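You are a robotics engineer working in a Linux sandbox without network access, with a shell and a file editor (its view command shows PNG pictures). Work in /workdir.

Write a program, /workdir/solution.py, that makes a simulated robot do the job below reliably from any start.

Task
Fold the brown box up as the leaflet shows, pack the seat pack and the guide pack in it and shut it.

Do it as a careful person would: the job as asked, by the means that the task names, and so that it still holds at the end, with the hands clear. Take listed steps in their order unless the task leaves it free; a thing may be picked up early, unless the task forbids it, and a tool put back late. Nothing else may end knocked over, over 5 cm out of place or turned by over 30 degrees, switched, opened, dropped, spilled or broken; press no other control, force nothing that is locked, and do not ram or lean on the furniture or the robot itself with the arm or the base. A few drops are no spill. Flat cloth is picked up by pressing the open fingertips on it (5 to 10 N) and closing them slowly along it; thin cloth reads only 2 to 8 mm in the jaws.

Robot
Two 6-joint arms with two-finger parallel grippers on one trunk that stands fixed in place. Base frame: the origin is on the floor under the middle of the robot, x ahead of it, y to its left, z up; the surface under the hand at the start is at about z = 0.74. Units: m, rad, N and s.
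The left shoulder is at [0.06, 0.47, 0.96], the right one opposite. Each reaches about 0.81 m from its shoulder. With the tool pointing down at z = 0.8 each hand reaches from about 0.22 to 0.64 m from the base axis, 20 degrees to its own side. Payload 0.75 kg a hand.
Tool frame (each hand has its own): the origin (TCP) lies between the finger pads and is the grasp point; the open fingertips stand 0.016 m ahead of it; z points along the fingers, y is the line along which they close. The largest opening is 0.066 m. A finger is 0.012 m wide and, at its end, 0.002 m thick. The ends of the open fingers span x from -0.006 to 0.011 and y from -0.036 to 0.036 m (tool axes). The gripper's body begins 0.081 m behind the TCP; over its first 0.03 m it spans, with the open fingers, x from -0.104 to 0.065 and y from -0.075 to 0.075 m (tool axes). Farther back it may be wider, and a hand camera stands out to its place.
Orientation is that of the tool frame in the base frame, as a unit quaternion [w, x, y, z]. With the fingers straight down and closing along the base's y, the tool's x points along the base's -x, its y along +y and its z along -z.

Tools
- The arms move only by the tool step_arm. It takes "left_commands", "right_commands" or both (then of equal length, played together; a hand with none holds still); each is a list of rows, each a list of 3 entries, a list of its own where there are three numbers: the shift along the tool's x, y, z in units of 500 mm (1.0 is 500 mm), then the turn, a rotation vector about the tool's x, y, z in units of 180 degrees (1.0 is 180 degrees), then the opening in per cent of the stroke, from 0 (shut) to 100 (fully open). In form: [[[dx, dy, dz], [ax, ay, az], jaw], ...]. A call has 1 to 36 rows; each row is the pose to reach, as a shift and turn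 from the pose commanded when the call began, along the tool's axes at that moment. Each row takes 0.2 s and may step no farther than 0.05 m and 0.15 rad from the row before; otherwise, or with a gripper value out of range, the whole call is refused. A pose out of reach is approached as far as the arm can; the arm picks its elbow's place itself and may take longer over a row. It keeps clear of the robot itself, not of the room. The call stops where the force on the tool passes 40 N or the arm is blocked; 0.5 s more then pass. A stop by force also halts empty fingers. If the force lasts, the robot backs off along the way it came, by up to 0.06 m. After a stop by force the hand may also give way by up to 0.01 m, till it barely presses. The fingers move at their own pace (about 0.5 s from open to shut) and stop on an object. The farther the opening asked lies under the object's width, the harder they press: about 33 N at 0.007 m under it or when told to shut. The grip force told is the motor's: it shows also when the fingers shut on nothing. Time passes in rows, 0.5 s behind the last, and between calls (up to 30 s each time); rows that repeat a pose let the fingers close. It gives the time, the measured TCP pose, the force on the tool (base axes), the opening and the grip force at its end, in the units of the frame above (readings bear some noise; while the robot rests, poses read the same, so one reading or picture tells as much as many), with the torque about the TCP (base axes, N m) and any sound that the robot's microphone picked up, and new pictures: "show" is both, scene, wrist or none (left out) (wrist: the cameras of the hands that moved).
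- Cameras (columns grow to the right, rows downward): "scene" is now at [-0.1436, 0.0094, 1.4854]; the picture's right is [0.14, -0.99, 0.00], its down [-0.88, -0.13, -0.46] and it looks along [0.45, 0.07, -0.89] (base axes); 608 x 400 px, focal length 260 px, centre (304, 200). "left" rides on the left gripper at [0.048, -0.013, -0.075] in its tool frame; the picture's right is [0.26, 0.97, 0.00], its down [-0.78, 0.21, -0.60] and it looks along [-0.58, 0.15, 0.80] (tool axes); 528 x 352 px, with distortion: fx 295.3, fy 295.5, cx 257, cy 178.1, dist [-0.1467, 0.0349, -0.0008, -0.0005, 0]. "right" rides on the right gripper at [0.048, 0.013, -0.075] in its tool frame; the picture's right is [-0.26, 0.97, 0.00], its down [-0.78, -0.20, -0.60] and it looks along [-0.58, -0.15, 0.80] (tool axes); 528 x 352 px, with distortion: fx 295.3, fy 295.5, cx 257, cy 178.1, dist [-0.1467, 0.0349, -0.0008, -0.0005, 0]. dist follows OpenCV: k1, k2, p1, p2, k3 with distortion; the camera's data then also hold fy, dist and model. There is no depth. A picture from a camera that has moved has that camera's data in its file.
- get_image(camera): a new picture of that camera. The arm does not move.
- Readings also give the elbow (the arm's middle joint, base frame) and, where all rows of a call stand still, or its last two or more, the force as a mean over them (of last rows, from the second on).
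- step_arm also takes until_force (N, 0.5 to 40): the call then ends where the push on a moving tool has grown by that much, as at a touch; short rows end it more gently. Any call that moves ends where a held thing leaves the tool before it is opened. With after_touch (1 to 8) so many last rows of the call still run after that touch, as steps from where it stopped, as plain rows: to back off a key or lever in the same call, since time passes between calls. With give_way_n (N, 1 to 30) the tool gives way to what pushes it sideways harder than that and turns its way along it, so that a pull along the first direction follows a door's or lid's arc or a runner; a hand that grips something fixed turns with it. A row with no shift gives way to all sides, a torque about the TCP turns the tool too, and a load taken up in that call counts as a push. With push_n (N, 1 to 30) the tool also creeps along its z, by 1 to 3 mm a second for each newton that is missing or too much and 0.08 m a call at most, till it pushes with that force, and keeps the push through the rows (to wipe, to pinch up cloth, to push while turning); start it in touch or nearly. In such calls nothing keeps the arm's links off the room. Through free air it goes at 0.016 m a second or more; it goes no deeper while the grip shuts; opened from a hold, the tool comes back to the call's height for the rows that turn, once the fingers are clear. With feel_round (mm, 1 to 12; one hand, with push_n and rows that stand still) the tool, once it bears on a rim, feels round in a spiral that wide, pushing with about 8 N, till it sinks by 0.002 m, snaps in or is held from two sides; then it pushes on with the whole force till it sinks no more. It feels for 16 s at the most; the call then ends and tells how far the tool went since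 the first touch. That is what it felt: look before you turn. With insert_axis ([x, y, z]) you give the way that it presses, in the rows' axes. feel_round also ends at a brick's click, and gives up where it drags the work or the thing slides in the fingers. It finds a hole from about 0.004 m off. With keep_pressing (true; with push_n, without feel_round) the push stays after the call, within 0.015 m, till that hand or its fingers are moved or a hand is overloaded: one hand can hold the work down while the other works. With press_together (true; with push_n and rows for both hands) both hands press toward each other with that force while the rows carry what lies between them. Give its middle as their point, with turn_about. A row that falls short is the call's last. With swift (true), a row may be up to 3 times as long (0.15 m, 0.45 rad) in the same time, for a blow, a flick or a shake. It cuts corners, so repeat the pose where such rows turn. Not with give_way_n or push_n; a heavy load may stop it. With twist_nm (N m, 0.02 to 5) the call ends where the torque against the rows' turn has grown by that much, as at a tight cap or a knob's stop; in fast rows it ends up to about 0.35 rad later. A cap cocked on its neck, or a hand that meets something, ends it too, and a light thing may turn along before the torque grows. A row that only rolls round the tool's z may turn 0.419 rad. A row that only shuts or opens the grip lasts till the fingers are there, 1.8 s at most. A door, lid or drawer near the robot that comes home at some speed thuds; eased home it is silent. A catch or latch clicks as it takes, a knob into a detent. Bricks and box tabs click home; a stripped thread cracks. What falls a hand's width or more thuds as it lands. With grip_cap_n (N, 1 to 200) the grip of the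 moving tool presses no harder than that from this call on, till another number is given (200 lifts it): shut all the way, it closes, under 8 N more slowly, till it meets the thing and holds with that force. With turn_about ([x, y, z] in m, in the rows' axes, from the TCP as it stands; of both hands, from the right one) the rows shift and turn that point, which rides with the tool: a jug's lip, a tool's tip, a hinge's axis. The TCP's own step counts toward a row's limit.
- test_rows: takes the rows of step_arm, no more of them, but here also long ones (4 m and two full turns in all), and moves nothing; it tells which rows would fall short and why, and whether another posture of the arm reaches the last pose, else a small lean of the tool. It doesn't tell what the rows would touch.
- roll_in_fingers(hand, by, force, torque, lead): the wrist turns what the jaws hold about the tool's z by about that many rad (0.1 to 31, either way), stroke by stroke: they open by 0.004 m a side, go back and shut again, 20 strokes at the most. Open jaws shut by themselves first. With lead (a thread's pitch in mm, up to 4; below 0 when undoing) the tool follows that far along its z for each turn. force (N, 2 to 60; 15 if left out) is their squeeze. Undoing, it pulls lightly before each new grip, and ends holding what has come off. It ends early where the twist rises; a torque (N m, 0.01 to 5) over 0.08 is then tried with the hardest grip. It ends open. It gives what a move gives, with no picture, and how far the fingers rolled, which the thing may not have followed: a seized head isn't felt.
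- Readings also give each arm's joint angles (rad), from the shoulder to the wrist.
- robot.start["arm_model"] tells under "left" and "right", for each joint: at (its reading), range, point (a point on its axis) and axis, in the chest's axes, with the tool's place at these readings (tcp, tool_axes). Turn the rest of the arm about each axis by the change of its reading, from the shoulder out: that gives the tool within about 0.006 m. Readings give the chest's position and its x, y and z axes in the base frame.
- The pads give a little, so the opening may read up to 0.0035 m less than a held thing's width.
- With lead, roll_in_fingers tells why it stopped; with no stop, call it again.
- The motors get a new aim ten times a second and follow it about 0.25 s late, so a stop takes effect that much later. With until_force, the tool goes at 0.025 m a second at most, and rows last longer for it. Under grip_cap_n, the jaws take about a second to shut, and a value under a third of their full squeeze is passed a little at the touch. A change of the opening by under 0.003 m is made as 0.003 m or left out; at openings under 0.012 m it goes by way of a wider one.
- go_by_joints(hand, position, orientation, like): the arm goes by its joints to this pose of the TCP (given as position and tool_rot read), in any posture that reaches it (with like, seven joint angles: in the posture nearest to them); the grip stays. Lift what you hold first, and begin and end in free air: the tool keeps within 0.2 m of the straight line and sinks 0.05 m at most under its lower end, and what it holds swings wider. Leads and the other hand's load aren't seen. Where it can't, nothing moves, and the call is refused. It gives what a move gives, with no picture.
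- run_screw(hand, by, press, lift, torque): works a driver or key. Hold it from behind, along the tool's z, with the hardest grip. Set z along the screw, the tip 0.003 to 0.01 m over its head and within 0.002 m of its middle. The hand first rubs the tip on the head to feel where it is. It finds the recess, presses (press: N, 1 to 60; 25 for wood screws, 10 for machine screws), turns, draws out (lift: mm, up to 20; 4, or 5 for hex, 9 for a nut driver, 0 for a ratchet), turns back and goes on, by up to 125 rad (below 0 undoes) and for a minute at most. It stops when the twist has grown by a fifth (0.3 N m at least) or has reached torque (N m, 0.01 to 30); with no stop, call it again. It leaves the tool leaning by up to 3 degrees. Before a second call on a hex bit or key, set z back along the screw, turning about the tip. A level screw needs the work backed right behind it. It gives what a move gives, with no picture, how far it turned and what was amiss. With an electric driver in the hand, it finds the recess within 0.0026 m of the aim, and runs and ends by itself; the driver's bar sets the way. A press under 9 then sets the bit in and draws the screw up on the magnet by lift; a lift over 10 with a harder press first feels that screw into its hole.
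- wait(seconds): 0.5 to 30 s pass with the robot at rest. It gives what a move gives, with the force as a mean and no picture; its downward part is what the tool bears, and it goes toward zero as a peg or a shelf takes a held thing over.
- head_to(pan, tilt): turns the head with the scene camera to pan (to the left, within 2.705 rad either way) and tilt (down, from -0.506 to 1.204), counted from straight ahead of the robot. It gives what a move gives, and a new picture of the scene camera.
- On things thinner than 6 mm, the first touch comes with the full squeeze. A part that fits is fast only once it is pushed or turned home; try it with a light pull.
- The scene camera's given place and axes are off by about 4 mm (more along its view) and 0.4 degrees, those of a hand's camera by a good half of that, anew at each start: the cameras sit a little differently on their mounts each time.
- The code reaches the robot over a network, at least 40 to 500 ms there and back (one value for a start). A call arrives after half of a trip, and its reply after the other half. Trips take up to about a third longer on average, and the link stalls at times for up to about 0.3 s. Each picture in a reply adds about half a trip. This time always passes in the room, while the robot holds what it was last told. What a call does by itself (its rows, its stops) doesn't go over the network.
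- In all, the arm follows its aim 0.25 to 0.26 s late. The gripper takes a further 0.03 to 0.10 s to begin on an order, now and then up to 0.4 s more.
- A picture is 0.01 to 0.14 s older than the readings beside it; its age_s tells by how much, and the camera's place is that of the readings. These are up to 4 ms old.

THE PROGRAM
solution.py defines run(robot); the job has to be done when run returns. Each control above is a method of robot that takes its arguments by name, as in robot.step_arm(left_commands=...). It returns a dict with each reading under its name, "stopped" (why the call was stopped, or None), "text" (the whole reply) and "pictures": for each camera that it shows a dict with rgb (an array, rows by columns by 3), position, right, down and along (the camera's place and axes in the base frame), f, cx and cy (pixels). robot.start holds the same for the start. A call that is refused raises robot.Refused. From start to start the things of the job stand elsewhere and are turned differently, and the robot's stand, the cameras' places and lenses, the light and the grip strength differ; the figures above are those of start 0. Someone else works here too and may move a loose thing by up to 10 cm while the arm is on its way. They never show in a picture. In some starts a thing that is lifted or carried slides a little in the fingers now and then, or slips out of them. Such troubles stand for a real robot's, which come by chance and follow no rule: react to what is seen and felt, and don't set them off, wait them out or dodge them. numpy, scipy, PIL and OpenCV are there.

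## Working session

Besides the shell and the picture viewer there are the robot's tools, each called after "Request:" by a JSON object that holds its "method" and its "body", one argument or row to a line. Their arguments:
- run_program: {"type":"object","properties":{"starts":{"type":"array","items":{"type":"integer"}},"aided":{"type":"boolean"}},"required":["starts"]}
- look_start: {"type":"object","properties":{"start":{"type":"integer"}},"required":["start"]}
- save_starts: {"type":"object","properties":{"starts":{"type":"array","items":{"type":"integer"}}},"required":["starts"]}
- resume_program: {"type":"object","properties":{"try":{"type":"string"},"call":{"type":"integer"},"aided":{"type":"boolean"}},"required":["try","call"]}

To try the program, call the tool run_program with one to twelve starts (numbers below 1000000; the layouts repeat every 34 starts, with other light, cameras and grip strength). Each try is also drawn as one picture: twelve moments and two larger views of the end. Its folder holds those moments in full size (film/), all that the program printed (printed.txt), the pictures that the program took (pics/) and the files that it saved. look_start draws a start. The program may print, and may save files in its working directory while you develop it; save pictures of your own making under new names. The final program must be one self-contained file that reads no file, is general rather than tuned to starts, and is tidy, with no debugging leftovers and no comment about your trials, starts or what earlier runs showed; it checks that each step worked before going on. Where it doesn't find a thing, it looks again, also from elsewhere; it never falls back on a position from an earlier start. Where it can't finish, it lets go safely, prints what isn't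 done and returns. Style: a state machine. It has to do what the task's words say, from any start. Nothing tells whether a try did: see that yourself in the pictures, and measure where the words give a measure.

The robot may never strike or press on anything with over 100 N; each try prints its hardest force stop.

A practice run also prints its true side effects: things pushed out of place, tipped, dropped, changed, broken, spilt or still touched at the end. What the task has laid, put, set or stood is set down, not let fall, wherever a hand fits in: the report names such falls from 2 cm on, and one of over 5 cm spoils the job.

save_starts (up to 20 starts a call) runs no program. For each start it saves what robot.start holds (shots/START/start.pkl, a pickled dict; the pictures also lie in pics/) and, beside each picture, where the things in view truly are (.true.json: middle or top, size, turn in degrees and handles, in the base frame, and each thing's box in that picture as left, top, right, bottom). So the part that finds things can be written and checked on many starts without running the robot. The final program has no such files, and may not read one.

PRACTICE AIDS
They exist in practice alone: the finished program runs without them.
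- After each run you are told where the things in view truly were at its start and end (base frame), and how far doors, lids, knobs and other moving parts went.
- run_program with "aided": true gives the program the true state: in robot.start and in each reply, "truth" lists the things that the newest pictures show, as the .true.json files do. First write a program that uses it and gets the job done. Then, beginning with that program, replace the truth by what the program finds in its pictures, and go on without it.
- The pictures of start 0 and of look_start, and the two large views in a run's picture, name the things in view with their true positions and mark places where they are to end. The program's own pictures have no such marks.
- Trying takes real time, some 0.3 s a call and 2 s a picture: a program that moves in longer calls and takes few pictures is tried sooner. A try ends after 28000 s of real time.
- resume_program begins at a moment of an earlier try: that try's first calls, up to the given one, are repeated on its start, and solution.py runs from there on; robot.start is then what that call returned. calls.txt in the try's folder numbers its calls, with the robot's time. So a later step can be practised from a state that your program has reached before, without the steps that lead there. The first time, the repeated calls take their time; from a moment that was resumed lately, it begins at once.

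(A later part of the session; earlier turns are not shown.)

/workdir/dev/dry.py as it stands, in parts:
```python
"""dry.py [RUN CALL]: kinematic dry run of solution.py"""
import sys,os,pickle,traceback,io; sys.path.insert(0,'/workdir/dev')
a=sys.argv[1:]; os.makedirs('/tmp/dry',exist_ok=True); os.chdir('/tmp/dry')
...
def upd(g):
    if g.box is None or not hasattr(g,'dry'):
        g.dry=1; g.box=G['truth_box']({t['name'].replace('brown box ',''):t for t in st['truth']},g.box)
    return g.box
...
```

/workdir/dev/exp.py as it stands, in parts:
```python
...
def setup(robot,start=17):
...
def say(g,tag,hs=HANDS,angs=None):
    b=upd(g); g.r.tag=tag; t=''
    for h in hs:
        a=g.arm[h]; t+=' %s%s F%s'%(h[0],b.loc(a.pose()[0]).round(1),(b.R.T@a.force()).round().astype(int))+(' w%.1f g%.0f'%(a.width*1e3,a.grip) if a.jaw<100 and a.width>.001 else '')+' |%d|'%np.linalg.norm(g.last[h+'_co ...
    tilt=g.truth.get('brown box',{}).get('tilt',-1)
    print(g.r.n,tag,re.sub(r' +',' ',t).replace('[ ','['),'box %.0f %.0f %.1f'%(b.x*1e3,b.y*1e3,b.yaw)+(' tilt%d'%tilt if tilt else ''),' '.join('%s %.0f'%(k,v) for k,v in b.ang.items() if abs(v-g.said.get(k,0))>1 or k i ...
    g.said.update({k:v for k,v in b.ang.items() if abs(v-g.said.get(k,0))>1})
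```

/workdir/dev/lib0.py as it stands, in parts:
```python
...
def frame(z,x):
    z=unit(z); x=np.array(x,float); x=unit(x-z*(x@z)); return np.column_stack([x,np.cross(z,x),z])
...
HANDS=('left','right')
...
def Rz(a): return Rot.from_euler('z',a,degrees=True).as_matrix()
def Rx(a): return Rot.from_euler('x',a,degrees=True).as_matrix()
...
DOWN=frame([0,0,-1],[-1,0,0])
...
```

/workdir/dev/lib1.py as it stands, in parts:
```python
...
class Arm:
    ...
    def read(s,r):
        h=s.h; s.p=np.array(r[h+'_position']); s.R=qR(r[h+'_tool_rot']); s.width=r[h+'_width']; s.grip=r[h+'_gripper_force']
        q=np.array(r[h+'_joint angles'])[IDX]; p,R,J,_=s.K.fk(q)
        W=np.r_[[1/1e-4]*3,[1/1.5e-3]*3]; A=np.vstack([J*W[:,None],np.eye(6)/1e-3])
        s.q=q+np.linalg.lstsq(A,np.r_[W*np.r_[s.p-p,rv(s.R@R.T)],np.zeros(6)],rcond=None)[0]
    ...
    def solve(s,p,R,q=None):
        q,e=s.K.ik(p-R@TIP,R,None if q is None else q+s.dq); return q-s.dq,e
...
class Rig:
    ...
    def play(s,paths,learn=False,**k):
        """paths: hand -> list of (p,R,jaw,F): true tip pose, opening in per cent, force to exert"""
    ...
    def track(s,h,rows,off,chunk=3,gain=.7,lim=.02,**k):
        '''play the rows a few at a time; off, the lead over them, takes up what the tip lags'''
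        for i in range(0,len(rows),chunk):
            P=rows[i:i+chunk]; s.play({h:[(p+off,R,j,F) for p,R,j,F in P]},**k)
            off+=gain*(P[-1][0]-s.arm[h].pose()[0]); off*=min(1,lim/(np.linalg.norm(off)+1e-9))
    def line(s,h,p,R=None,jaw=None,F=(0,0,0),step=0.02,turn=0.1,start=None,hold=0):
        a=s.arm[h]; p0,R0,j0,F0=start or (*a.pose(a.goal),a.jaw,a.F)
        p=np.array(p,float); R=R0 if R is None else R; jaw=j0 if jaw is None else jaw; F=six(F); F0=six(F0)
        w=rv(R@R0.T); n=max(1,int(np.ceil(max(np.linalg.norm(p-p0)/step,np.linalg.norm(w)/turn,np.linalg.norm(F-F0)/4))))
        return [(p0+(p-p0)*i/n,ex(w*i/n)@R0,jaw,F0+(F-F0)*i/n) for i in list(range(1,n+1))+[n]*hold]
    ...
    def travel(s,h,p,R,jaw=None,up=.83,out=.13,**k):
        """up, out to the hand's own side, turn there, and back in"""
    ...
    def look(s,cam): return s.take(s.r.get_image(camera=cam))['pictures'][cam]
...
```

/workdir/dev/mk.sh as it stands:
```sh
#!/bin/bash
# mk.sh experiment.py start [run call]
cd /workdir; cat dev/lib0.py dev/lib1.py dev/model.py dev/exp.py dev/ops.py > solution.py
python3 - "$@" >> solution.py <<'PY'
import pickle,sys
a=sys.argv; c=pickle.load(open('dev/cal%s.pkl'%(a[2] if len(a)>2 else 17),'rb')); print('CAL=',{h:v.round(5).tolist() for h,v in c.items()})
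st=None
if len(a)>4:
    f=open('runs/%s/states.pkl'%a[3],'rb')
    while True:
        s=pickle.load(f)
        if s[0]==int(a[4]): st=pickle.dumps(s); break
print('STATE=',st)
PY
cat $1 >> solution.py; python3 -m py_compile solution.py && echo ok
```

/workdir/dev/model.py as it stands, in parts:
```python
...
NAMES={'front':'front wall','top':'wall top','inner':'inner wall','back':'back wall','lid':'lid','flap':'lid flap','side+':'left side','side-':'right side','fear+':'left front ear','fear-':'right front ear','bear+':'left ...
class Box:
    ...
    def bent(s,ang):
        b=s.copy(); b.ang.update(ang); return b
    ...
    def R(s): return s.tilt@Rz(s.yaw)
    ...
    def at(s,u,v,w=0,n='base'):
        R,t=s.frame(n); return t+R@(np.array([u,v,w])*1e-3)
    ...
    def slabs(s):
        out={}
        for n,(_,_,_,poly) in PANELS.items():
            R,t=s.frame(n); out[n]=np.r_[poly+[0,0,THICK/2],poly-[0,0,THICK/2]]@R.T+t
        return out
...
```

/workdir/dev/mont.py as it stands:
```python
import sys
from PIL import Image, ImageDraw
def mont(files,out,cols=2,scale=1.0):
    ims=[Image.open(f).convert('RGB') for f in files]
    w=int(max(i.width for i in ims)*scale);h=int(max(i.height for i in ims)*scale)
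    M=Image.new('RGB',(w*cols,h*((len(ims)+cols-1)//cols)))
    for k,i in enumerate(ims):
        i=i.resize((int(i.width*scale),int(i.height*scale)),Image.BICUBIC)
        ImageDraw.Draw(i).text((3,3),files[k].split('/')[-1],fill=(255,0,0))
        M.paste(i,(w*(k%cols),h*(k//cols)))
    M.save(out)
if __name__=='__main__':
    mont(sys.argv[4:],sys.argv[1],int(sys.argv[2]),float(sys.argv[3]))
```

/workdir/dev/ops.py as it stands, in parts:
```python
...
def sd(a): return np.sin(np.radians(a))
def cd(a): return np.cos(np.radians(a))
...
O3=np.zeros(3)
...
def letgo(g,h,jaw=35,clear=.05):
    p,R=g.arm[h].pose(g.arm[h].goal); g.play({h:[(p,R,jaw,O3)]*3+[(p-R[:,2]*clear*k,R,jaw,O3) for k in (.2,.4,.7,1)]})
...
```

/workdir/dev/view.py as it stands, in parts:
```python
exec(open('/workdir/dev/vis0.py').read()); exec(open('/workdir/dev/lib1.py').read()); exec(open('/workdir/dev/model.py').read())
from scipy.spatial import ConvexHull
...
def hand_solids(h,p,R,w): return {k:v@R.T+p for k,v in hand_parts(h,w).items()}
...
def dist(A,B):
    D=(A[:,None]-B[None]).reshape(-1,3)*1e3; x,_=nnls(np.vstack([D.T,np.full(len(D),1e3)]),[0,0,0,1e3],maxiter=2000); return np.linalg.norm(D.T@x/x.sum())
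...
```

```bash
cd /workdir; cat >> dev/ops.py <<'E'
def shoe(g,h,N=12,tilt=45,v=68.5,top=45.5):
    """open fingertips press on the top of the front wall; their upper edges make a ramp for the flap"""
    b=upd(g); R=b.R@Rx(-tilt)@Rz(-90)@DOWN; p=b.at(0,v-5.5*cd(tilt),top+5.5*sd(tilt))
    g.travel(h,p+Z*.012,R,100,learn=True,grip_cap_n=200); off=np.zeros(3); g.track(h,[(p+Z*.004,R,100,O3)]*4,off,2); off[2]=0
    rows=g.line(h,p+off,R,step=.005); rows+=g.line(h,p+off,R,F=-Z*N,start=rows[-1],hold=1); g.play({h:rows}); say(g,'shoe',[h])
def lidrow(b,back,lid,s=115,F=O3,out=0,jaw=100):
    c=b.bent({'back':back,'lid':lid}); pitch=np.interp(back+lid,[90,180],[15,65]); R=b.R@Rx(90-pitch)@Rz(90)@DOWN
    n=c.frame('lid')[0][:,2]; return c.at(0,-114.5-s,-1.5-5.5*abs(n@R[:,0]),'lid')-R[:,2]*out,R,jaw,F
E
cat > dev/x/e23.py <<'E'
def run(robot):
    g=setup(robot); h,o='left','right'; b=upd(g); T=('back','lid','flap','wing+','wing-')
    b0=b.ang['back']; g.travel(o,*lidrow(b,b0-5,0,125,out=.04)[:3],learn=True,up=.95)
    letgo(g,h,50); shoe(g,h); g.look('scene')
    rows=g.line(o,*lidrow(b,b0-5,0,125)[:3])+[lidrow(b,a,0,np.interp(a,[b0,60],[125,115])) for a in np.linspace(b0,90,14)]
    g.play({o:rows}); say(g,'up',HANDS,T); g.look('scene')
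    for l0,l1 in ((0,30),(30,42),(42,50),(50,58),(58,66),(66,72),(72,78)):
        g.play({o:[lidrow(b,90,l) for l in np.linspace(l0,l1,int((l1-l0)/3)+1)[1:]]},show='both'); say(g,'lid %d'%l1,HANDS,T)
E
dev/mk.sh dev/x/e23.py 17 050_start17 217; python3 dev/dry.py 050_start17 217
```

```text
ok
time 40 gaps {'l.finger+1/top': (14.3, 19), 'l.finger-1/top': (13.8, 19), 'r.cam/table': (6.5, 27), 'l.bigcam/bigcam': (11.6, 39)}
left lo [ 0.38  0.09  1.09 -0.67  0.54 -1.95] hi [1.25 0.92 2.13 1.19 1.1  1.63] min|q5| 0.54
right lo [-0.36  0.17  1.35 -0.46  0.64 -2.94] hi [0.76 0.79 2.19 1.61 1.84 0.75] min|q5| 0.64
```

```bash
cd /workdir; sed -i 's/pitch=np.interp(back+lid,\[90,180\],\[15,65\])/pitch=np.interp(back+lid,[20,60,90,180],[22,15,15,55])/' dev/ops.py; dev/mk.sh dev/x/e23.py 17 050_start17 217; python3 dev/dry.py 050_start17 217
```

```text
ok
time 40 gaps {'l.finger+1/top': (14.3, 19), 'l.finger-1/top': (13.8, 19)}
left lo [ 0.38  0.09  1.09 -0.67  0.54 -1.95] hi [1.25 0.92 2.13 1.19 1.1  1.63] min|q5| 0.54
right lo [-0.34  0.11  1.35 -0.46  0.62 -2.88] hi [0.76 0.7  2.19 1.61 1.84 0.75] min|q5| 0.62
```

Request:
{"method": "resume_program", "body": {
  "try": "050_start17",
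  "call": 217,
  "aided": true
}}

```text
start 17: the program crashed; ended at 705 s after 16 calls; force stops 1, the hardest at 40 N; side effects: set box roll is still touched; set box lid is still touched; picture: runs/051_start17/film.png
truly, at the start (base frame, m): brown box middle [0.388, 0.015, 0.741], turned 175.0 degrees; seat pack middle [0.349, 0.347, 0.752], turned 72.0 degrees; brown box inside top [0.388, 0.013, 0.743], turned 175.0 degrees; guide pack middle [0.453, 0.274, 0.75], turned -45.0 degrees; brown box right side middle [0.285, 0.024, 0.741], turned to 0.0 degrees (shut 90.0, open 0.0); brown box right back ear middle [0.277, -0.068, 0.741], turned to 0.0 degrees (shut 90.0, open 0.0); brown box back wall middle [0.38, -0.078, 0.741], turned to -0.0 degrees (shut 90.0, open 0.0); brown box right front ear middle [0.293, 0.119, 0.741], turned to -0.0 degrees (shut 90.0, open 0.0); brown box right lid wing middle [0.279, -0.16, 0.741], turned to 0.0 degrees (shut 90.0, open 0.0); brown box front wall middle [0.396, 0.108, 0.741], turned to -0.0 degrees (shut 90.0, open 0.0); brown box lid middle [0.372, -0.166, 0.741], turned to 0.0 degrees (shut 90.0, open 0.0); brown box inner wall middle [0.4, 0.157, 0.741], turned to 0.0 degrees (shut 90.0, open 0.0); brown box wall top middle [0.398, 0.133, 0.741], turned to -0.0 degrees (shut 90.0, open 0.0); brown box left side middle [0.491, 0.006, 0.741], turned to 0.0 degrees (shut 90.0, open 0.0); brown box left back ear middle [0.482, -0.086, 0.741], turned to 0.0 degrees (shut 90.0, open 0.0); brown box left front ear middle [0.498, 0.101, 0.741], turned to -0.0 degrees (shut 90.0, open 0.0)
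truly, at the end (base frame, m): brown box middle [0.392, -0.109, 0.755], turned 180.0 degrees; seat pack middle [0.349, 0.347, 0.752], turned 72.0 degrees; guide pack middle [0.453, 0.274, 0.75], turned -45.0 degrees; brown box wall top middle [0.393, -0.034, 0.785], turned to 74.7 degrees (shut 90.0, open 0.0); brown box inner wall middle [0.393, -0.042, 0.766], turned to 104.1 degrees (shut 90.0, open 0.0); brown box front wall middle [0.393, -0.035, 0.763], turned to 90.5 degrees (shut 90.0, open 0.0); brown box lid middle [0.392, -0.115, 0.849], turned to 43.8 degrees (shut 90.0, open 0.0); brown box lid flap middle [0.393, -0.049, 0.872], turned to 84.5 degrees (shut 90.0, open 0.0); brown box right lid wing middle [0.31, -0.104, 0.837], turned to 70.4 degrees (shut 90.0, open 0.0); brown box left lid wing middle [0.475, -0.105, 0.837], turned to 70.5 degrees (shut 90.0, open 0.0); brown box right side middle [0.31, -0.105, 0.777], turned to 88.4 degrees (shut 90.0, open 0.0); leaflet middle [0.701, -0.083, 0.873], turned -109.0 degrees
truly, parts that move: brown box right side turns from 90 (shut) to 0 (open) degrees: 0 at the start, 0 to 88.7 on the way, 88.4 at the end; brown box right back ear turns from 90 (shut) to 0 (open) degrees: 0 at the start, 0 to 88.8 on the way, 88.8 at the end; brown box back wall turns from 90 (shut) to 0 (open) degrees: -0 at the start, -0 to 81.8 on the way, 81.8 at the end; brown box right front ear turns from 90 (shut) to 0 (open) degrees: -0 at the start, -0 to -0 on the way, -0 at the end; brown box right lid wing turns from 90 (shut) to 0 (open) degrees: 0 at the start, -1 to 120.4 on the way, 70.4 at the end; brown box front wall turns from 90 (shut) to 0 (open) degrees: -0 at the start, -0 to 90.8 on the way, 90.5 at the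 end; brown box lid turns from 90 (shut) to 0 (open) degrees: 0 at the start, -3.1 to 44.4 on the way, 43.8 at the end; brown box inner wall turns from 90 (shut) to 0 (open) degrees: 0 at the start, 0 to 104.6 on the way, 104.1 at the end
Traceback (most recent call last):
  File "solution.py", line 519, in run
    g.play({o:[lidrow(b,90,l) for l in np.linspace(l0,l1,int((l1-l0)/3)+1)[1:]]},show='both'); say(g,'lid %d'%l1,HANDS,T)
    ~~~~~~^^^^^^^^^^^^^^^^^^^^^^^^^^^^^^^^^^^^^^^^^^^^^^^^^^^^^^^^^^^^^^^^^^^^^^^^^^^^^^^^^^^
  File "solution.py", line 309, in w
    try: return _f(*a,**k)
                ~~^^^^^^^^
  File "solution.py", line 196, in play
    raise Short(str(r['stopped'])+' '+' '.join(l for l in r['text'].split('\n') if 'out of reach' in l))
<run_path>.Short: stopped in row 2 (right hand): the force on the tool passed its limit at 40 N (the readings are from after the stop); the commanded pose is now the measured one
```

```bash
cd /workdir; cat $(ls -dt runs/*/ | head -1)out.txt; ls $(ls -dt runs/*/ | head -1)pics | grep png | tr '\n' ' '
```

```text
225 shoe  l[-1.2 66.7 44.6] F[0 0 -5] |14| box 388 -110 -0.5 front 90 top 75 inner 104 back 21 flap 84 side+ 89 fear+ 90 bear+ 86 wing+ 72 side- 88 fear- 90 bear- 88 wing- 71
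227 up  l[-1.3 66.2 44.7] F[-1 1 -4] |12| r[-0.1 -79.1 154.8] F[1 3 -1] |8| box 388 -110 -0.4 tilt1 back 82 lid 8 flap 84 bear+ 89 wing+ 72 bear- 89 wing- 71
229 lid 30  l[-1.2 65.8 44.8] F[-1 1 -4] |12| r[-0.3 -23.3 139.8] F[2 5 -4] |13| box 388 -110 -0.4 tilt2 back 82 lid 26 flap 84 wing+ 72 wing- 71
230 lid 42  l[-1. 65.8 44.9] F[-1 1 -4] |11| r[0.5 -4.4 126.2] F[1 4 -4] |15| box 388 -110 -0.4 tilt3 back 82 lid 39 flap 84 wing+ 72 wing- 71
231 lid 50  l[0.1 68.3 44.4] F[-1 0 -3] |12| r[1.1 11.4 123.9] F[5 12 -13] |24| box 388 -110 0.0 tilt4 back 82 lid 44 flap 84 wing+ 71 wing- 70
232 lid 58  l[-0.3 71.7 43.5] F[0 -5 -6] |17| r[0.5 23.5 128.9] F[9 18 -22] |40| box 391 -109 0.0 tilt10 front 91 back 82 lid 44 flap 84 wing+ 70 wing- 70
272_scene.png 281_scene.png 283_scene.png 284_right.png 284_scene.png 285_right.png 285_scene.png 286_right.png 286_scene.png 287_right.png 287_scene.png 288_right.png 288_scene.png 
```

```bash
cd /workdir; P=runs/051_start17/pics; python3 dev/mont.py /tmp/a.png 3 1.0 $P/284_right.png $P/286_right.png $P/287_right.png $P/283_scene.png $P/287_scene.png $P/288_scene.png
```

```text
(no output)
```

View /tmp/a.png

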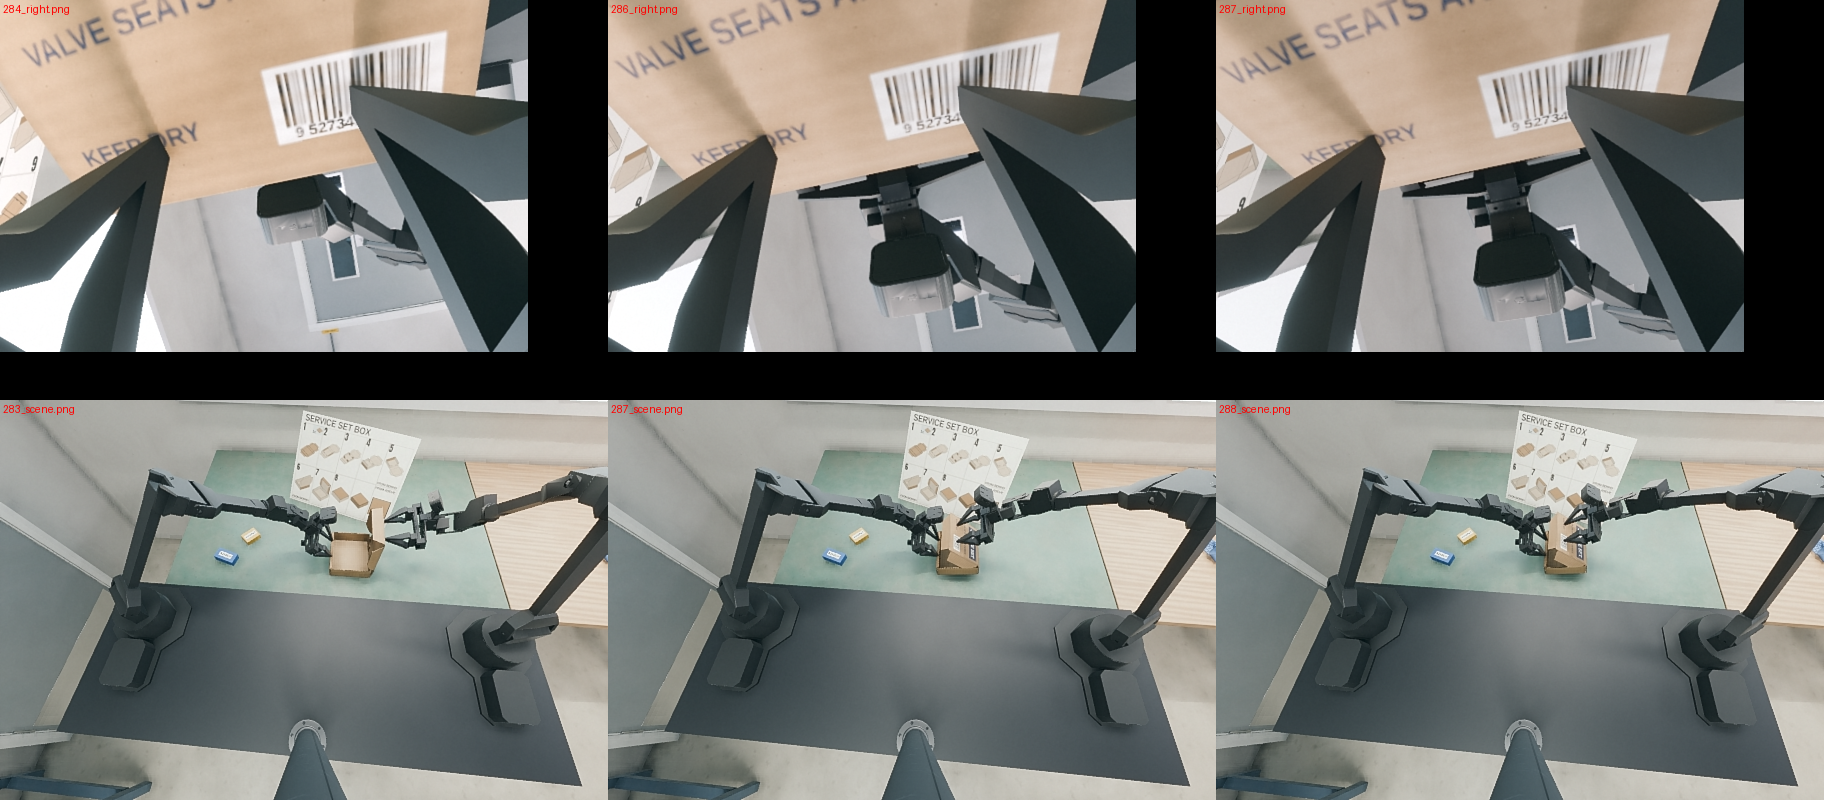

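```bash
cd /workdir; cat runs/049_start17/out.txt; cat > dev/angs.py <<'E'
import sys,pickle
sys.path.insert(0,'/workdir/dev')
exec(open('/workdir/dev/lib0.py').read()); exec(open('/workdir/dev/lib1.py').read()); exec(open('/workdir/dev/model.py').read())
f=open('/workdir/runs/%s/log.pkl'%sys.argv[1],'rb'); i=0
while True:
    try: name,k,r,tag=pickle.load(f)
    except EOFError: break
    T={t['name'].replace('brown box ',''):t for t in r.get('truth',[])}
    print(i,name[:6],tag[:10],r.get('time_s'),'tilt',T.get('brown box',{}).get('tilt'),' '.join('%s %s'%(n,T[NAMES[n]]['now']) for n in sys.argv[2:] if NAMES[n] in T)); i+=1
E
python3 dev/angs.py 051_start17 back lid bear+ bear- side+ side- wing+ wing-;python3 dev/angs.py 049_start17 back lid bear+ bear- side+ side- | tail -12
```

```text
179 off  l[-48. 252.9 158.9] F[-1 1 3] w33.4 g0 |14| box 382 -52 1.1 front 89 top 81 inner 98 side+ 89 fear+ 90 bear+ 87 side- 89 fear- 90 bear- 88
181 clamped  r[-0.1 69.6 24.6] F[1 2 -7] w8.5 g29 |9| box 382 -54 1.1 inner 100
182 carried  r[-0.7 68.6 24.5] F[0 -1 4] w8.5 g29 |27| box 387 -107 0.6 
183 tipped 25  r[-0.9 68.4 23.4] F[0 1 3] w8.6 g29 |19| box 387 -118 0.4 tilt23 front 91 back 15 lid 7
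184 tipped 56  r[-0.8 68.9 23.9] F[-1 1 4] w8.6 g29 |14| box 386 -146 0.7 tilt53 back 48 lid 5
185 tipped 88  r[0.2 70.3 22.1] F[0 -1 -2] w8.6 g29 |12| box 387 -184 0.5 tilt85 top 79 inner 102 back 85 lid 0 bear+ 89
187 back  r[1. 68.8 25.2] F[-2 -3 13] w8.5 g29 |24| box 385 -110 0.2 top 77 inner 103 back 40 bear+ 87
188 off  r[-0.8 69.8 72.4] F[0 -1 5] w33.4 g0 |8| box 386 -109 0.2 front 90 top 76
189 end  l[-53.5 309. 159.4] F[0 0 -1] w33.4 g0 |2| r[-25.6 8.8 238.8] F[0 -1 6] w33.4 g0 |8| box 386 -109 0.2 
0 start  669.0 tilt 0 back 21.3 lid 0.0 bear+ 86.5 bear- 87.7 side+ 88.6 side- 88.6 wing+ 71.6 wing- 71.0
1 step_a  676.8 tilt 0 back 21.3 lid 0.0 bear+ 86.5 bear- 87.7 side+ 88.6 side- 88.5 wing+ 71.6 wing- 70.9
2 step_a  678.2 tilt 0 back 21.3 lid 0.0 bear+ 86.5 bear- 87.7 side+ 88.6 side- 88.5 wing+ 71.6 wing- 70.9
3 step_a  680.1 tilt 0 back 21.3 lid 0.0 bear+ 86.5 bear- 87.7 side+ 88.6 side- 88.5 wing+ 71.6 wing- 70.9
4 step_a  687.9 tilt 0 back 21.3 lid 0.0 bear+ 86.5 bear- 87.7 side+ 88.6 side- 88.5 wing+ 71.6 wing- 70.9
5 step_a  690.9 tilt 0 back 21.3 lid 0.0 bear+ 86.5 bear- 87.7 side+ 88.6 side- 88.5 wing+ 71.6 wing- 70.9
6 step_a  691.8 tilt 0 back 21.3 lid 0.0 bear+ 86.5 bear- 87.7 side+ 88.6 side- 88.5 wing+ 71.6 wing- 70.9
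7 step_a  692.8 tilt 0 back 21.3 lid 0.0 bear+ 86.5 bear- 87.7 side+ 88.6 side- 88.5 wing+ 71.6 wing- 70.9
8 step_a  694.3 tilt 0 back 21.3 lid 0.0 bear+ 86.5 bear- 87.7 side+ 88.6 side- 88.5 wing+ 71.6 wing- 70.9
9 get_im shoe None tilt 0 back 21.3 lid 0.0 bear+ 86.5 bear- 87.7 side+ 88.6 side- 88.5 wing+ 71.6 wing- 70.9
10 step_a shoe 698.3 tilt 1 back 81.6 lid 8.2 bear+ 88.8 bear- 88.8 side+ 88.6 side- 88.5 wing+ 71.5 wing- 70.9
11 get_im up None tilt 1 back 81.8 lid 8.2 bear+ 88.8 bear- 88.8 side+ 88.6 side- 88.5 wing+ 71.5 wing- 70.9
12 step_a up 700.9 tilt 2 lid 26.0 side+ 88.6 side- 88.5 wing+ 71.5 wing- 70.9
13 step_a lid 30 702.4 tilt 3 lid 39.1 side+ 88.6 side- 88.5 wing+ 71.5 wing- 70.9
14 step_a lid 42 703.4 tilt 4 lid 44.4 side- 88.4 wing+ 70.9 wing- 70.4
15 step_a lid 50 704.4 tilt 10 lid 44.4 side- 88.3 wing+ 70.4 wing- 70.2
16 step_a lid 58 705.3 tilt 11 lid 43.8 side- 88.4 wing+ 70.5 wing- 70.4
5 step_a  528.7 tilt 0 back -0.1 lid 0.1 bear+ 87.1 bear- 88.3 side+ 88.7 side- 88.7
6 get_im  None tilt 0 back -0.1 lid 0.1 bear+ 87.1 bear- 88.3 side+ 88.7 side- 88.7
7 step_a off 534.1 tilt 0 back -0.1 lid 0.1 bear+ 87.1 bear- 88.3 side+ 88.7 side- 88.7
8 step_a off 536.9 tilt 0 back -0.2 lid -0.0 bear+ 87.0 bear- 88.2 side+ 88.7 side- 88.7
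9 step_a clamped 538.6 tilt 0 back 0.0 lid 0.0 bear+ 87.0 bear- 88.2 side+ 88.7 side- 88.7
10 step_a carried 540.6 tilt 23 back 15.3 lid 7.4 bear+ 87.0 bear- 88.2 side+ 88.7 side- 88.7
11 step_a tipped 25 542.5 tilt 53 back 48.2 lid 4.6 bear+ 86.6 bear- 87.9 side+ 88.7 side- 88.7
12 step_a tipped 56 544.5 tilt 85 back 85.4 lid 0.3 bear+ 89.1 bear- 89.1 side+ 88.7 side- 88.7
13 wait tipped 88 555.0 tilt 85 back 85.4 lid 0.3 bear+ 89.1 bear- 89.1 side+ 88.7 side- 88.7
14 step_a tipped 88 559.2 tilt 0 back 40.0 lid -0.1 bear+ 86.6 bear- 87.8 side+ 88.7 side- 88.7
15 step_a back 561.4 tilt 0 back 39.6 lid -0.3 bear+ 86.6 bear- 87.8 side+ 88.7 side- 88.7
16 step_a off 563.3 tilt 0 back 39.6 lid -0.3 bear+ 86.6 bear- 87.8 side+ 88.7 side- 88.7
```

```bash
cd /workdir; cat > /tmp/w1.py <<'E'
exec(open('/workdir/dev/view.py').read()); exec(open('/workdir/dev/ops.py').read())
st=pickle.load(open('/workdir/shots/17/start.pkl','rb')); A=Arm(st,'right')
for s in (1,-1):
  n='wing'+'-+'[s>0]; on='wing'+'-+'[s<0]
  for be in (12,22,30,38,45):
    for at in ((103,-217),(102,-220),(104,-221)):
      res={}; Q=[]; xm=0
      for a in range(0,171,3):
        b=Box(.37,-.11,0,{'back':45,n:a,on:90 if s<0 else 0,'side+':90,'side-':90,'front':90,'top':90,'inner':90,'bear+':90,'bear-':90,'fear+':90,'fear-':90})
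        R=b.frame(n)[0]@Rz(s*be)@frame((0,1,0),(s,0,0)); p=b.at(s*at[0],at[1],0,n); H=hand_solids('right',p,R,.002); S=b.slabs(); S['flap-15']=b.bent({'flap':-15}).slabs()['flap']
        q,e=A.solve(p,R,Q[-1] if Q else None); Q.append(q)
        if e>1e-3: res.setdefault('reach',a)
        xm=max(xm,max(v[:,0].max() for v in H.values()))
        if a>100:
          for k in ('lid','flap','flap-15',on):
            if k not in res and min(dist(v,S[k]) for v in H.values())<.3: res[k]=a
      Q=np.array(Q)[:52]; print(s,be,at,res,'xmax %.3f'%xm,'q2max %.2f'%Q[:,1].max(),'q4',Q[[0,-1],3].round(1),'q5',Q[:,4].min().round(2),Q[:,4].max().round(2),'q6',Q[[0,-1],5].round(1))
E
python3 /tmp/w1.py; python3 - <<'E'
import json,glob
for s in range(24):
    for f in sorted(glob.glob('/workdir/shots/%d/pics/*.true.json'%s)):
        T=[t for t in json.load(open(f))['things'] if t['name']=='leaflet']
        if T: print(s,{k:v for k,v in T[0].items() if k not in('name','box')}); break
E
```

```text
1 12 (103, -217) {'flap': 114, 'flap-15': 132, 'lid': 135} xmax 0.556 q2max 0.59 q4 [0.8 1.1] q5 0.72 1.27 q6 [ 2.7 -0.1]
1 12 (102, -220) {'flap': 111, 'flap-15': 132, 'lid': 138} xmax 0.555 q2max 0.59 q4 [0.8 1.1] q5 0.72 1.28 q6 [ 2.7 -0.1]
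1 12 (104, -221) {'flap': 117, 'flap-15': 135, 'lid': 141} xmax 0.557 q2max 0.59 q4 [0.8 1.1] q5 0.72 1.28 q6 [ 2.7 -0.1]
1 22 (103, -217) {'flap': 132, 'lid': 144, 'flap-15': 144} xmax 0.587 q2max 0.71 q4 [0.8 1.2] q5 0.48 1.48 q6 [ 2.8 -0.2]
1 22 (102, -220) {'flap': 132, 'lid': 144, 'flap-15': 144} xmax 0.586 q2max 0.70 q4 [0.8 1.2] q5 0.49 1.49 q6 [ 2.8 -0.2]
1 22 (104, -221) {'flap': 132, 'lid': 147, 'flap-15': 147} xmax 0.588 q2max 0.71 q4 [0.8 1.2] q5 0.49 1.49 q6 [ 2.8 -0.2]
1 30 (103, -217) {'flap': 141, 'lid': 150, 'flap-15': 150} xmax 0.614 q2max 0.81 q4 [0.7 1.4] q5 0.29 1.66 q6 [ 2.9 -0.3]
1 30 (102, -220) {'flap': 141, 'lid': 150, 'flap-15': 150} xmax 0.613 q2max 0.80 q4 [0.7 1.3] q5 0.29 1.66 q6 [ 2.9 -0.3]
1 30 (104, -221) {'flap': 141, 'lid': 153, 'flap-15': 153} xmax 0.615 q2max 0.81 q4 [0.7 1.3] q5 0.29 1.67 q6 [ 2.9 -0.2]
1 38 (103, -217) {'flap': 144, 'flap-15': 147, 'lid': 153} xmax 0.639 q2max 0.93 q4 [0.7 2. ] q5 0.08 1.84 q6 [ 2.9 -0.8]
1 38 (102, -220) {'flap': 144, 'lid': 153, 'flap-15': 153} xmax 0.638 q2max 0.92 q4 [0.7 1.9] q5 0.09 1.84 q6 [ 2.9 -0.7]
1 38 (104, -221) {'flap': 147, 'lid': 156, 'flap-15': 156} xmax 0.640 q2max 0.92 q4 [0.7 1.9] q5 0.09 1.84 q6 [ 2.9 -0.7]
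1 45 (103, -217) {'flap': 144, 'flap-15': 147, 'lid': 156, 'reach': 162} xmax 0.659 q2max 1.04 q4 [ 0.7 -2.6] q5 0.11 2.0 q6 [ 3.  -2.5]
1 45 (102, -220) {'flap': 144, 'flap-15': 147, 'lid': 156, 'reach': 162} xmax 0.658 q2max 1.03 q4 [ 0.7 -2.6] q5 0.1 2.0 q6 [ 3.  -2.5]
1 45 (104, -221) {'flap': 144, 'flap-15': 150, 'lid': 156, 'reach': 162} xmax 0.660 q2max 1.04 q4 [ 0.7 -2.6] q5 0.1 2.01 q6 [ 3.  -2.5]
-1 12 (103, -217) {'reach': 36, 'flap': 114, 'flap-15': 132, 'lid': 135} xmax 0.402 q2max 0.16 q4 [-1.6 -2.3] q5 -1.0 -0.57 q6 [ 2. -1.]
-1 12 (102, -220) {'flap': 111, 'flap-15': 132, 'lid': 138} xmax 0.401 q2max 0.15 q4 [1.5 0.9] q5 0.58 1.01 q6 [-1.1  2.2]
-1 12 (104, -221) {'flap': 117, 'flap-15': 135, 'lid': 141} xmax 0.403 q2max 0.15 q4 [1.5 0.9] q5 0.58 1.01 q6 [-1.1  2.2]
-1 22 (103, -217) {'reach': 33, 'flap': 132, 'lid': 144, 'flap-15': 144} xmax 0.433 q2max 0.24 q4 [-1.1 -2.4] q5 -1.14 -0.3 q6 [ 1.7 -0.8]
-1 22 (102, -220) {'reach': 33, 'flap': 132, 'lid': 144, 'flap-15': 144} xmax 0.432 q2max 0.23 q4 [-1.1 -2.4] q5 -1.14 -0.31 q6 [ 1.7 -0.8]
-1 22 (104, -221) {'reach': 33, 'flap': 132, 'lid': 147, 'flap-15': 147} xmax 0.434 q2max 0.23 q4 [-1.1 -2.4] q5 -1.15 -0.31 q6 [ 1.7 -0.8]
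-1 30 (103, -217) {'flap': 141, 'lid': 150, 'flap-15': 150} xmax 0.460 q2max 0.30 q4 [-0.6 -2.5] q5 -1.26 -0.06 q6 [ 1.3 -0.7]
-1 30 (102, -220) {'flap': 141, 'lid': 150, 'flap-15': 150} xmax 0.459 q2max 0.30 q4 [-0.6 -2.5] q5 -1.26 -0.07 q6 [ 1.3 -0.7]
-1 30 (104, -221) {'reach': 30, 'flap': 141, 'lid': 153, 'flap-15': 153} xmax 0.461 q2max 0.30 q4 [-0.6 -2.5] q5 -1.27 -0.07 q6 [ 1.3 -0.7]
-1 38 (103, -217) {'reach': 69, 'flap': 144, 'flap-15': 147, 'lid': 153} xmax 0.485 q2max 0.38 q4 [-0.  -2.6] q5 -1.38 -0.2 q6 [ 1.  -0.7]
-1 38 (102, -220) {'reach': 69, 'flap': 144, 'lid': 153, 'flap-15': 153} xmax 0.484 q2max 0.37 q4 [-0.1 -2.6] q5 -1.38 -0.19 q6 [ 1.  -0.7]
-1 38 (104, -221) {'reach': 69, 'flap': 147, 'lid': 156, 'flap-15': 156} xmax 0.486 q2max 0.37 q4 [-0.1 -2.6] q5 -1.39 -0.2 q6 [ 1.  -0.7]
-1 45 (103, -217) {'reach': 84, 'flap': 144, 'flap-15': 147, 'lid': 156} xmax 0.504 q2max 0.45 q4 [ 0.3 -2.7] q5 -1.49 -0.41 q6 [ 0.9 -0.6]
-1 45 (102, -220) {'reach': 84, 'flap': 144, 'flap-15': 147, 'lid': 156} xmax 0.503 q2max 0.44 q4 [ 0.3 -2.7] q5 -1.49 -0.4 q6 [ 0.9 -0.6]
-1 45 (104, -221) {'reach': 84, 'flap': 144, 'flap-15': 150, 'lid': 156} xmax 0.505 q2max 0.44 q4 [ 0.3 -2.7] q5 -1.5 -0.41 q6 [ 0.9 -0.6]
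13 {'centre': [0.675, -0.272, 0.873], 'size': [0.42, 0.193, 0.265], 'yaw': -88.0, 'tilt': 0, 'foot_top_z': [0.74, 1.005]}
```

```bash
cd /workdir; cat > /tmp/w2.py <<'E'
exec(open('/workdir/dev/view.py').read()); exec(open('/workdir/dev/ops.py').read())
st=pickle.load(open('/workdir/shots/17/start.pkl','rb')); A=Arm(st,'right')
for s in (1,-1):
  n='wing'+'-+'[s>0]
  for xy in ((.37,-.11),(.385,-.11),(.385,-.05)):
   for bk in (45,55):
    for sg in (1,-1):
      be=24; at=(103,-219); Q=[]; bad=0
      for a in range(0,149,4):
        b=Box(*xy,0,{'back':bk,n:a}); R=b.frame(n)[0]@Rz(s*be)@frame((0,1,0),(s*sg,0,0)); p=b.at(s*at[0],at[1],0,n)
        q,e=A.solve(p,R,Q[-1] if Q else None); Q.append(q); bad=max(bad,e)
      Q=np.array(Q); print(s,xy,bk,sg,'bad %.3f'%bad,'q2',Q[:,1].min().round(2),Q[:,1].max().round(2),'q3max',Q[:,2].max().round(2),'q4',Q[[0,-1],3].round(1),'q5',Q[:,4].min().round(2),Q[:,4].max().round(2),'q6',Q[[0,-1],5].round(1),abs(np.diff(Q,axis=0)).max().round(2))
print(A.K.lim)
E
python3 /tmp/w2.py
```

```text
1 (0.37, -0.11) 45 1 bad 0.000 q2 0.14 0.73 q3max 2.25 q4 [0.7 1.1] q5 0.44 1.53 q6 [2.8 0. ] 0.18
1 (0.37, -0.11) 45 -1 bad 0.008 q2 0.13 0.75 q3max 2.27 q4 [0.7 1.1] q5 0.43 1.54 q6 [-0.3 -3.1] 0.18
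1 (0.37, -0.11) 55 1 bad 0.000 q2 0.11 0.68 q3max 2.15 q4 [-2.5 -2.7] q5 -1.53 -0.42 q6 [-0.1 -2.4] 0.14
1 (0.37, -0.11) 55 -1 bad 0.000 q2 0.11 0.71 q3max 2.16 q4 [0.6 0.4] q5 0.41 1.54 q6 [-0.1 -2.4] 0.14
1 (0.385, -0.11) 45 1 bad 0.000 q2 0.18 0.78 q3max 2.2 q4 [0.7 1.1] q5 0.46 1.56 q6 [2.8 0.1] 0.17
1 (0.385, -0.11) 45 -1 bad 0.002 q2 0.17 0.8 q3max 2.21 q4 [0.7 1.1] q5 0.45 1.58 q6 [-0.3 -3.1] 0.18
1 (0.385, -0.11) 55 1 bad 0.000 q2 0.15 0.73 q3max 2.1 q4 [-2.5 -2.7] q5 -1.56 -0.44 q6 [-0.1 -2.4] 0.13
1 (0.385, -0.11) 55 -1 bad 0.000 q2 0.14 0.76 q3max 2.11 q4 [0.6 0.4] q5 0.43 1.58 q6 [-0.1 -2.4] 0.14
1 (0.385, -0.05) 45 1 bad 0.000 q2 0.23 0.81 q3max 2.12 q4 [0.8 1. ] q5 0.37 1.51 q6 [2.9 0.3] 0.19
1 (0.385, -0.05) 45 -1 bad 0.000 q2 0.22 0.83 q3max 2.13 q4 [0.8 1. ] q5 0.36 1.53 q6 [-0.2 -2.8] 0.19
1 (0.385, -0.05) 55 1 bad 0.000 q2 0.23 0.78 q3max 1.99 q4 [-2.5 -2.9] q5 -1.55 -0.44 q6 [ 0.  -2.1] 0.11
1 (0.385, -0.05) 55 -1 bad 0.000 q2 0.22 0.81 q3max 1.99 q4 [0.7 0.2] q5 0.43 1.56 q6 [ 0.  -2.1] 0.11
-1 (0.37, -0.11) 45 1 bad 0.016 q2 -0.27 0.22 q3max 2.9 q4 [-1.  -2.5] q5 -1.15 -0.25 q6 [ 1.6 -0.8] 6.01
-1 (0.37, -0.11) 45 -1 bad 0.000 q2 -0.28 0.24 q3max 2.92 q4 [-0.9 -2.5] q5 -1.15 -0.23 q6 [-1.6  2.3] 0.31
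-1 (0.37, -0.11) 55 1 bad 0.017 q2 -0.31 0.2 q3max 2.79 q4 [-1.3 -2.6] q5 -1.17 -0.11 q6 [ 2.1 -0.5] 6.28
-1 (0.37, -0.11) 55 -1 bad 0.017 q2 -0.31 0.22 q3max 2.8 q4 [-1.2 -2.6] q5 -1.18 -0.09 q6 [-1.1  2.6] 6.27
-1 (0.385, -0.11) 45 1 bad 0.008 q2 -0.22 0.26 q3max 2.85 q4 [-1.  -2.5] q5 -1.17 -0.28 q6 [ 1.6 -0.8] 6.03
-1 (0.385, -0.11) 45 -1 bad 0.000 q2 -0.23 0.27 q3max 2.87 q4 [-1.  -2.5] q5 -1.17 -0.26 q6 [-1.6  2.3] 0.28
-1 (0.385, -0.11) 55 1 bad 0.008 q2 -0.26 0.24 q3max 2.75 q4 [-1.3 -2.6] q5 -1.2 -0.14 q6 [ 2.1 -0.5] 5.83
-1 (0.385, -0.11) 55 -1 bad 0.014 q2 -0.27 0.25 q3max 2.76 q4 [-1.2 -2.6] q5 -1.2 -0.12 q6 [-1.1  2.6] 0.53
-1 (0.385, -0.05) 45 1 bad 0.000 q2 -0.11 0.31 q3max 2.76 q4 [-0.6 -2.4] q5 -1.12 -0.13 q6 [ 1.5 -0.7] 5.8
-1 (0.385, -0.05) 45 -1 bad 0.000 q2 -0.11 0.32 q3max 2.77 q4 [-0.5 -2.4] q5 -1.13 -0.11 q6 [-1.7  2.4] 0.57
-1 (0.385, -0.05) 55 1 bad 0.000 q2 -0.13 0.31 q3max 2.62 q4 [-0.6  0.5] q5 -0.09 1.17 q6 [1.6 2.7] 0.9
-1 (0.385, -0.05) 55 -1 bad 0.000 q2 -0.13 0.32 q3max 2.63 q4 [-0.4  0.5] q5 -0.1 1.18 q6 [-1.8 -0.4] 0.83
[[-3.05433  3.05433]
 [-1.81514  1.22173]
 [ 0.03491  3.10669]
 [-3.05433  3.05433]
 [-1.8326   2.19911]
 [-3.05433  3.05433]]
```

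```bash
cd /workdir; cat > /tmp/w3.py <<'E'
exec(open('/workdir/dev/view.py').read()); exec(open('/workdir/dev/ops.py').read())
import itertools
st=pickle.load(open('/workdir/shots/17/start.pkl','rb')); A=Arm(st,'right')
for s in (1,-1):
  n='wing'+'-+'[s>0]; out=[]
  for x,y,yaw,bk,sg in itertools.product((.35,.385,.42),(-.11,-.05,0),(-20,0,20,35),(35,45,60),(1,-1)):
      be=24; at=(103,-219); Q=[]; bad=0; xm=0
      for a in range(0,149,12):
        b=Box(x,y,yaw,{'back':bk,n:a}); R=b.frame(n)[0]@Rz(s*be)@frame((0,1,0),(s*sg,0,0)); p=b.at(s*at[0],at[1],0,n)
        q,e=A.solve(p,R,Q[-1] if Q else None); Q.append(q); bad=max(bad,e); xm=max(xm,(p-R[:,2]*.22)[0]+.03)
      Q=np.array(Q); m=min(abs(Q[:,4]).min()-.2,2.9-Q[:,2].max(),1.15-Q[:,1].max(),3.05-abs(Q[:,5]).max(),3.05-abs(Q[:,3]).max(),(.64-xm)*10)
      if bad<1e-4: out.append((round(m,2),x,y,yaw,bk,sg,'q2 %.2f %.2f q3 %.2f q4 %.1f %.1f q5 %.2f %.2f q6 %.1f %.1f xm %.2f'%(Q[:,1].min(),Q[:,1].max(),Q[:,2].max(),*Q[[0,-1],3],Q[:,4].min(),Q[:,4].max(),*Q[[0,-1],5],xm)))
  out.sort(reverse=True); print(s)
  for o in out[:14]: print(*o)
E
python3 /tmp/w3.py
```

```text
1
0.5 0.42 0 -20 60 -1 q2 0.33 0.65 q3 1.77 q4 0.7 -0.3 q5 0.70 1.34 q6 0.3 -1.0 xm 0.55
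0.48 0.385 0 -20 60 -1 q2 0.27 0.55 q3 1.87 q4 0.7 -0.4 q5 0.68 1.26 q6 0.3 -0.9 xm 0.52
0.48 0.35 0 -20 60 -1 q2 0.21 0.45 q3 1.96 q4 0.8 -0.4 q5 0.68 1.18 q6 0.2 -0.8 xm 0.48
0.42 0.42 -0.05 -20 60 -1 q2 0.23 0.58 q3 1.92 q4 0.7 -0.3 q5 0.62 1.32 q6 0.2 -1.1 xm 0.55
0.41 0.385 -0.05 -20 60 -1 q2 0.16 0.48 q3 2.02 q4 0.7 -0.4 q5 0.61 1.24 q6 0.2 -1.0 xm 0.52
0.41 0.35 -0.05 -20 60 -1 q2 0.10 0.39 q3 2.11 q4 0.7 -0.4 q5 0.61 1.17 q6 0.1 -0.9 xm 0.48
0.38 0.35 -0.11 0 35 1 q2 0.18 0.76 q3 2.37 q4 0.9 1.5 q5 0.58 1.53 q6 2.6 -0.3 xm 0.57
0.37 0.35 0 0 60 -1 q2 0.28 0.78 q3 1.85 q4 0.6 -0.1 q5 0.60 1.54 q6 0.2 -1.5 xm 0.57
0.35 0.42 -0.11 -20 60 -1 q2 0.13 0.54 q3 2.07 q4 0.7 -0.2 q5 0.55 1.33 q6 0.1 -1.3 xm 0.55
0.34 0.385 -0.11 -20 60 -1 q2 0.05 0.44 q3 2.18 q4 0.7 -0.3 q5 0.54 1.26 q6 0.1 -1.2 xm 0.52
0.34 0.35 -0.05 0 60 -1 q2 0.18 0.70 q3 1.99 q4 0.6 -0.1 q5 0.54 1.50 q6 0.1 -1.7 xm 0.57
0.33 0.385 -0.11 0 60 -1 q2 0.17 0.75 q3 2.02 q4 0.6 0.1 q5 0.54 1.60 q6 0.0 -2.0 xm 0.61
0.33 0.35 -0.11 -20 60 -1 q2 -0.03 0.34 q3 2.27 q4 0.7 -0.4 q5 0.53 1.20 q6 0.0 -1.1 xm 0.48
0.32 0.385 -0.05 0 60 -1 q2 0.26 0.83 q3 1.88 q4 0.6 -0.0 q5 0.58 1.62 q6 0.1 -1.8 xm 0.61
-1
0.56 0.35 -0.11 35 45 1 q2 0.14 0.59 q3 2.25 q4 1.1 0.4 q5 0.88 1.58 q6 -1.2 2.0 xm 0.55
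0.52 0.42 -0.11 20 45 1 q2 0.12 0.58 q3 2.33 q4 1.3 0.5 q5 0.72 1.51 q6 -1.2 2.1 xm 0.56
0.52 0.385 -0.11 35 60 1 q2 0.06 0.57 q3 2.21 q4 0.9 0.2 q5 0.72 1.59 q6 -1.0 2.2 xm 0.54
0.5 0.35 -0.05 35 45 1 q2 0.18 0.65 q3 2.22 q4 1.2 0.4 q5 0.79 1.59 q6 -1.2 2.1 xm 0.55
0.49 0.385 -0.05 20 35 1 q2 0.18 0.61 q3 2.41 q4 1.6 0.6 q5 0.73 1.45 q6 -1.4 2.0 xm 0.54
0.48 0.42 -0.11 20 35 1 q2 0.24 0.67 q3 2.29 q4 1.3 0.6 q5 0.86 1.56 q6 -1.3 2.0 xm 0.57
0.48 0.385 -0.11 20 35 1 q2 0.16 0.58 q3 2.42 q4 1.4 0.6 q5 0.83 1.48 q6 -1.4 1.9 xm 0.54
0.48 0.35 -0.11 35 60 1 q2 -0.03 0.47 q3 2.34 q4 0.9 0.2 q5 0.68 1.51 q6 -1.0 2.2 xm 0.50
0.47 0.42 -0.11 35 60 1 q2 0.15 0.68 q3 2.08 q4 0.9 0.2 q5 0.76 1.68 q6 -0.9 2.2 xm 0.57
0.46 0.385 -0.05 20 35 -1 q2 0.17 0.62 q3 2.44 q4 -1.6 -2.5 q5 -1.45 -0.72 q6 -1.4 2.0 xm 0.54
0.46 0.385 -0.11 35 45 1 q2 0.23 0.69 q3 2.11 q4 1.0 0.4 q5 0.92 1.67 q6 -1.2 2.0 xm 0.58
0.46 0.35 0 -20 60 -1 q2 0.12 0.26 q3 2.23 q4 -1.0 0.5 q5 0.66 1.00 q6 -0.4 0.2 xm 0.33
0.45 0.385 0 20 35 -1 q2 0.21 0.67 q3 2.40 q4 -1.4 -2.5 q5 -1.44 -0.65 q6 -1.4 2.1 xm 0.54
0.45 0.385 -0.05 35 60 1 q2 0.12 0.67 q3 2.14 q4 0.9 0.2 q5 0.65 1.65 q6 -0.8 2.3 xm 0.54
```

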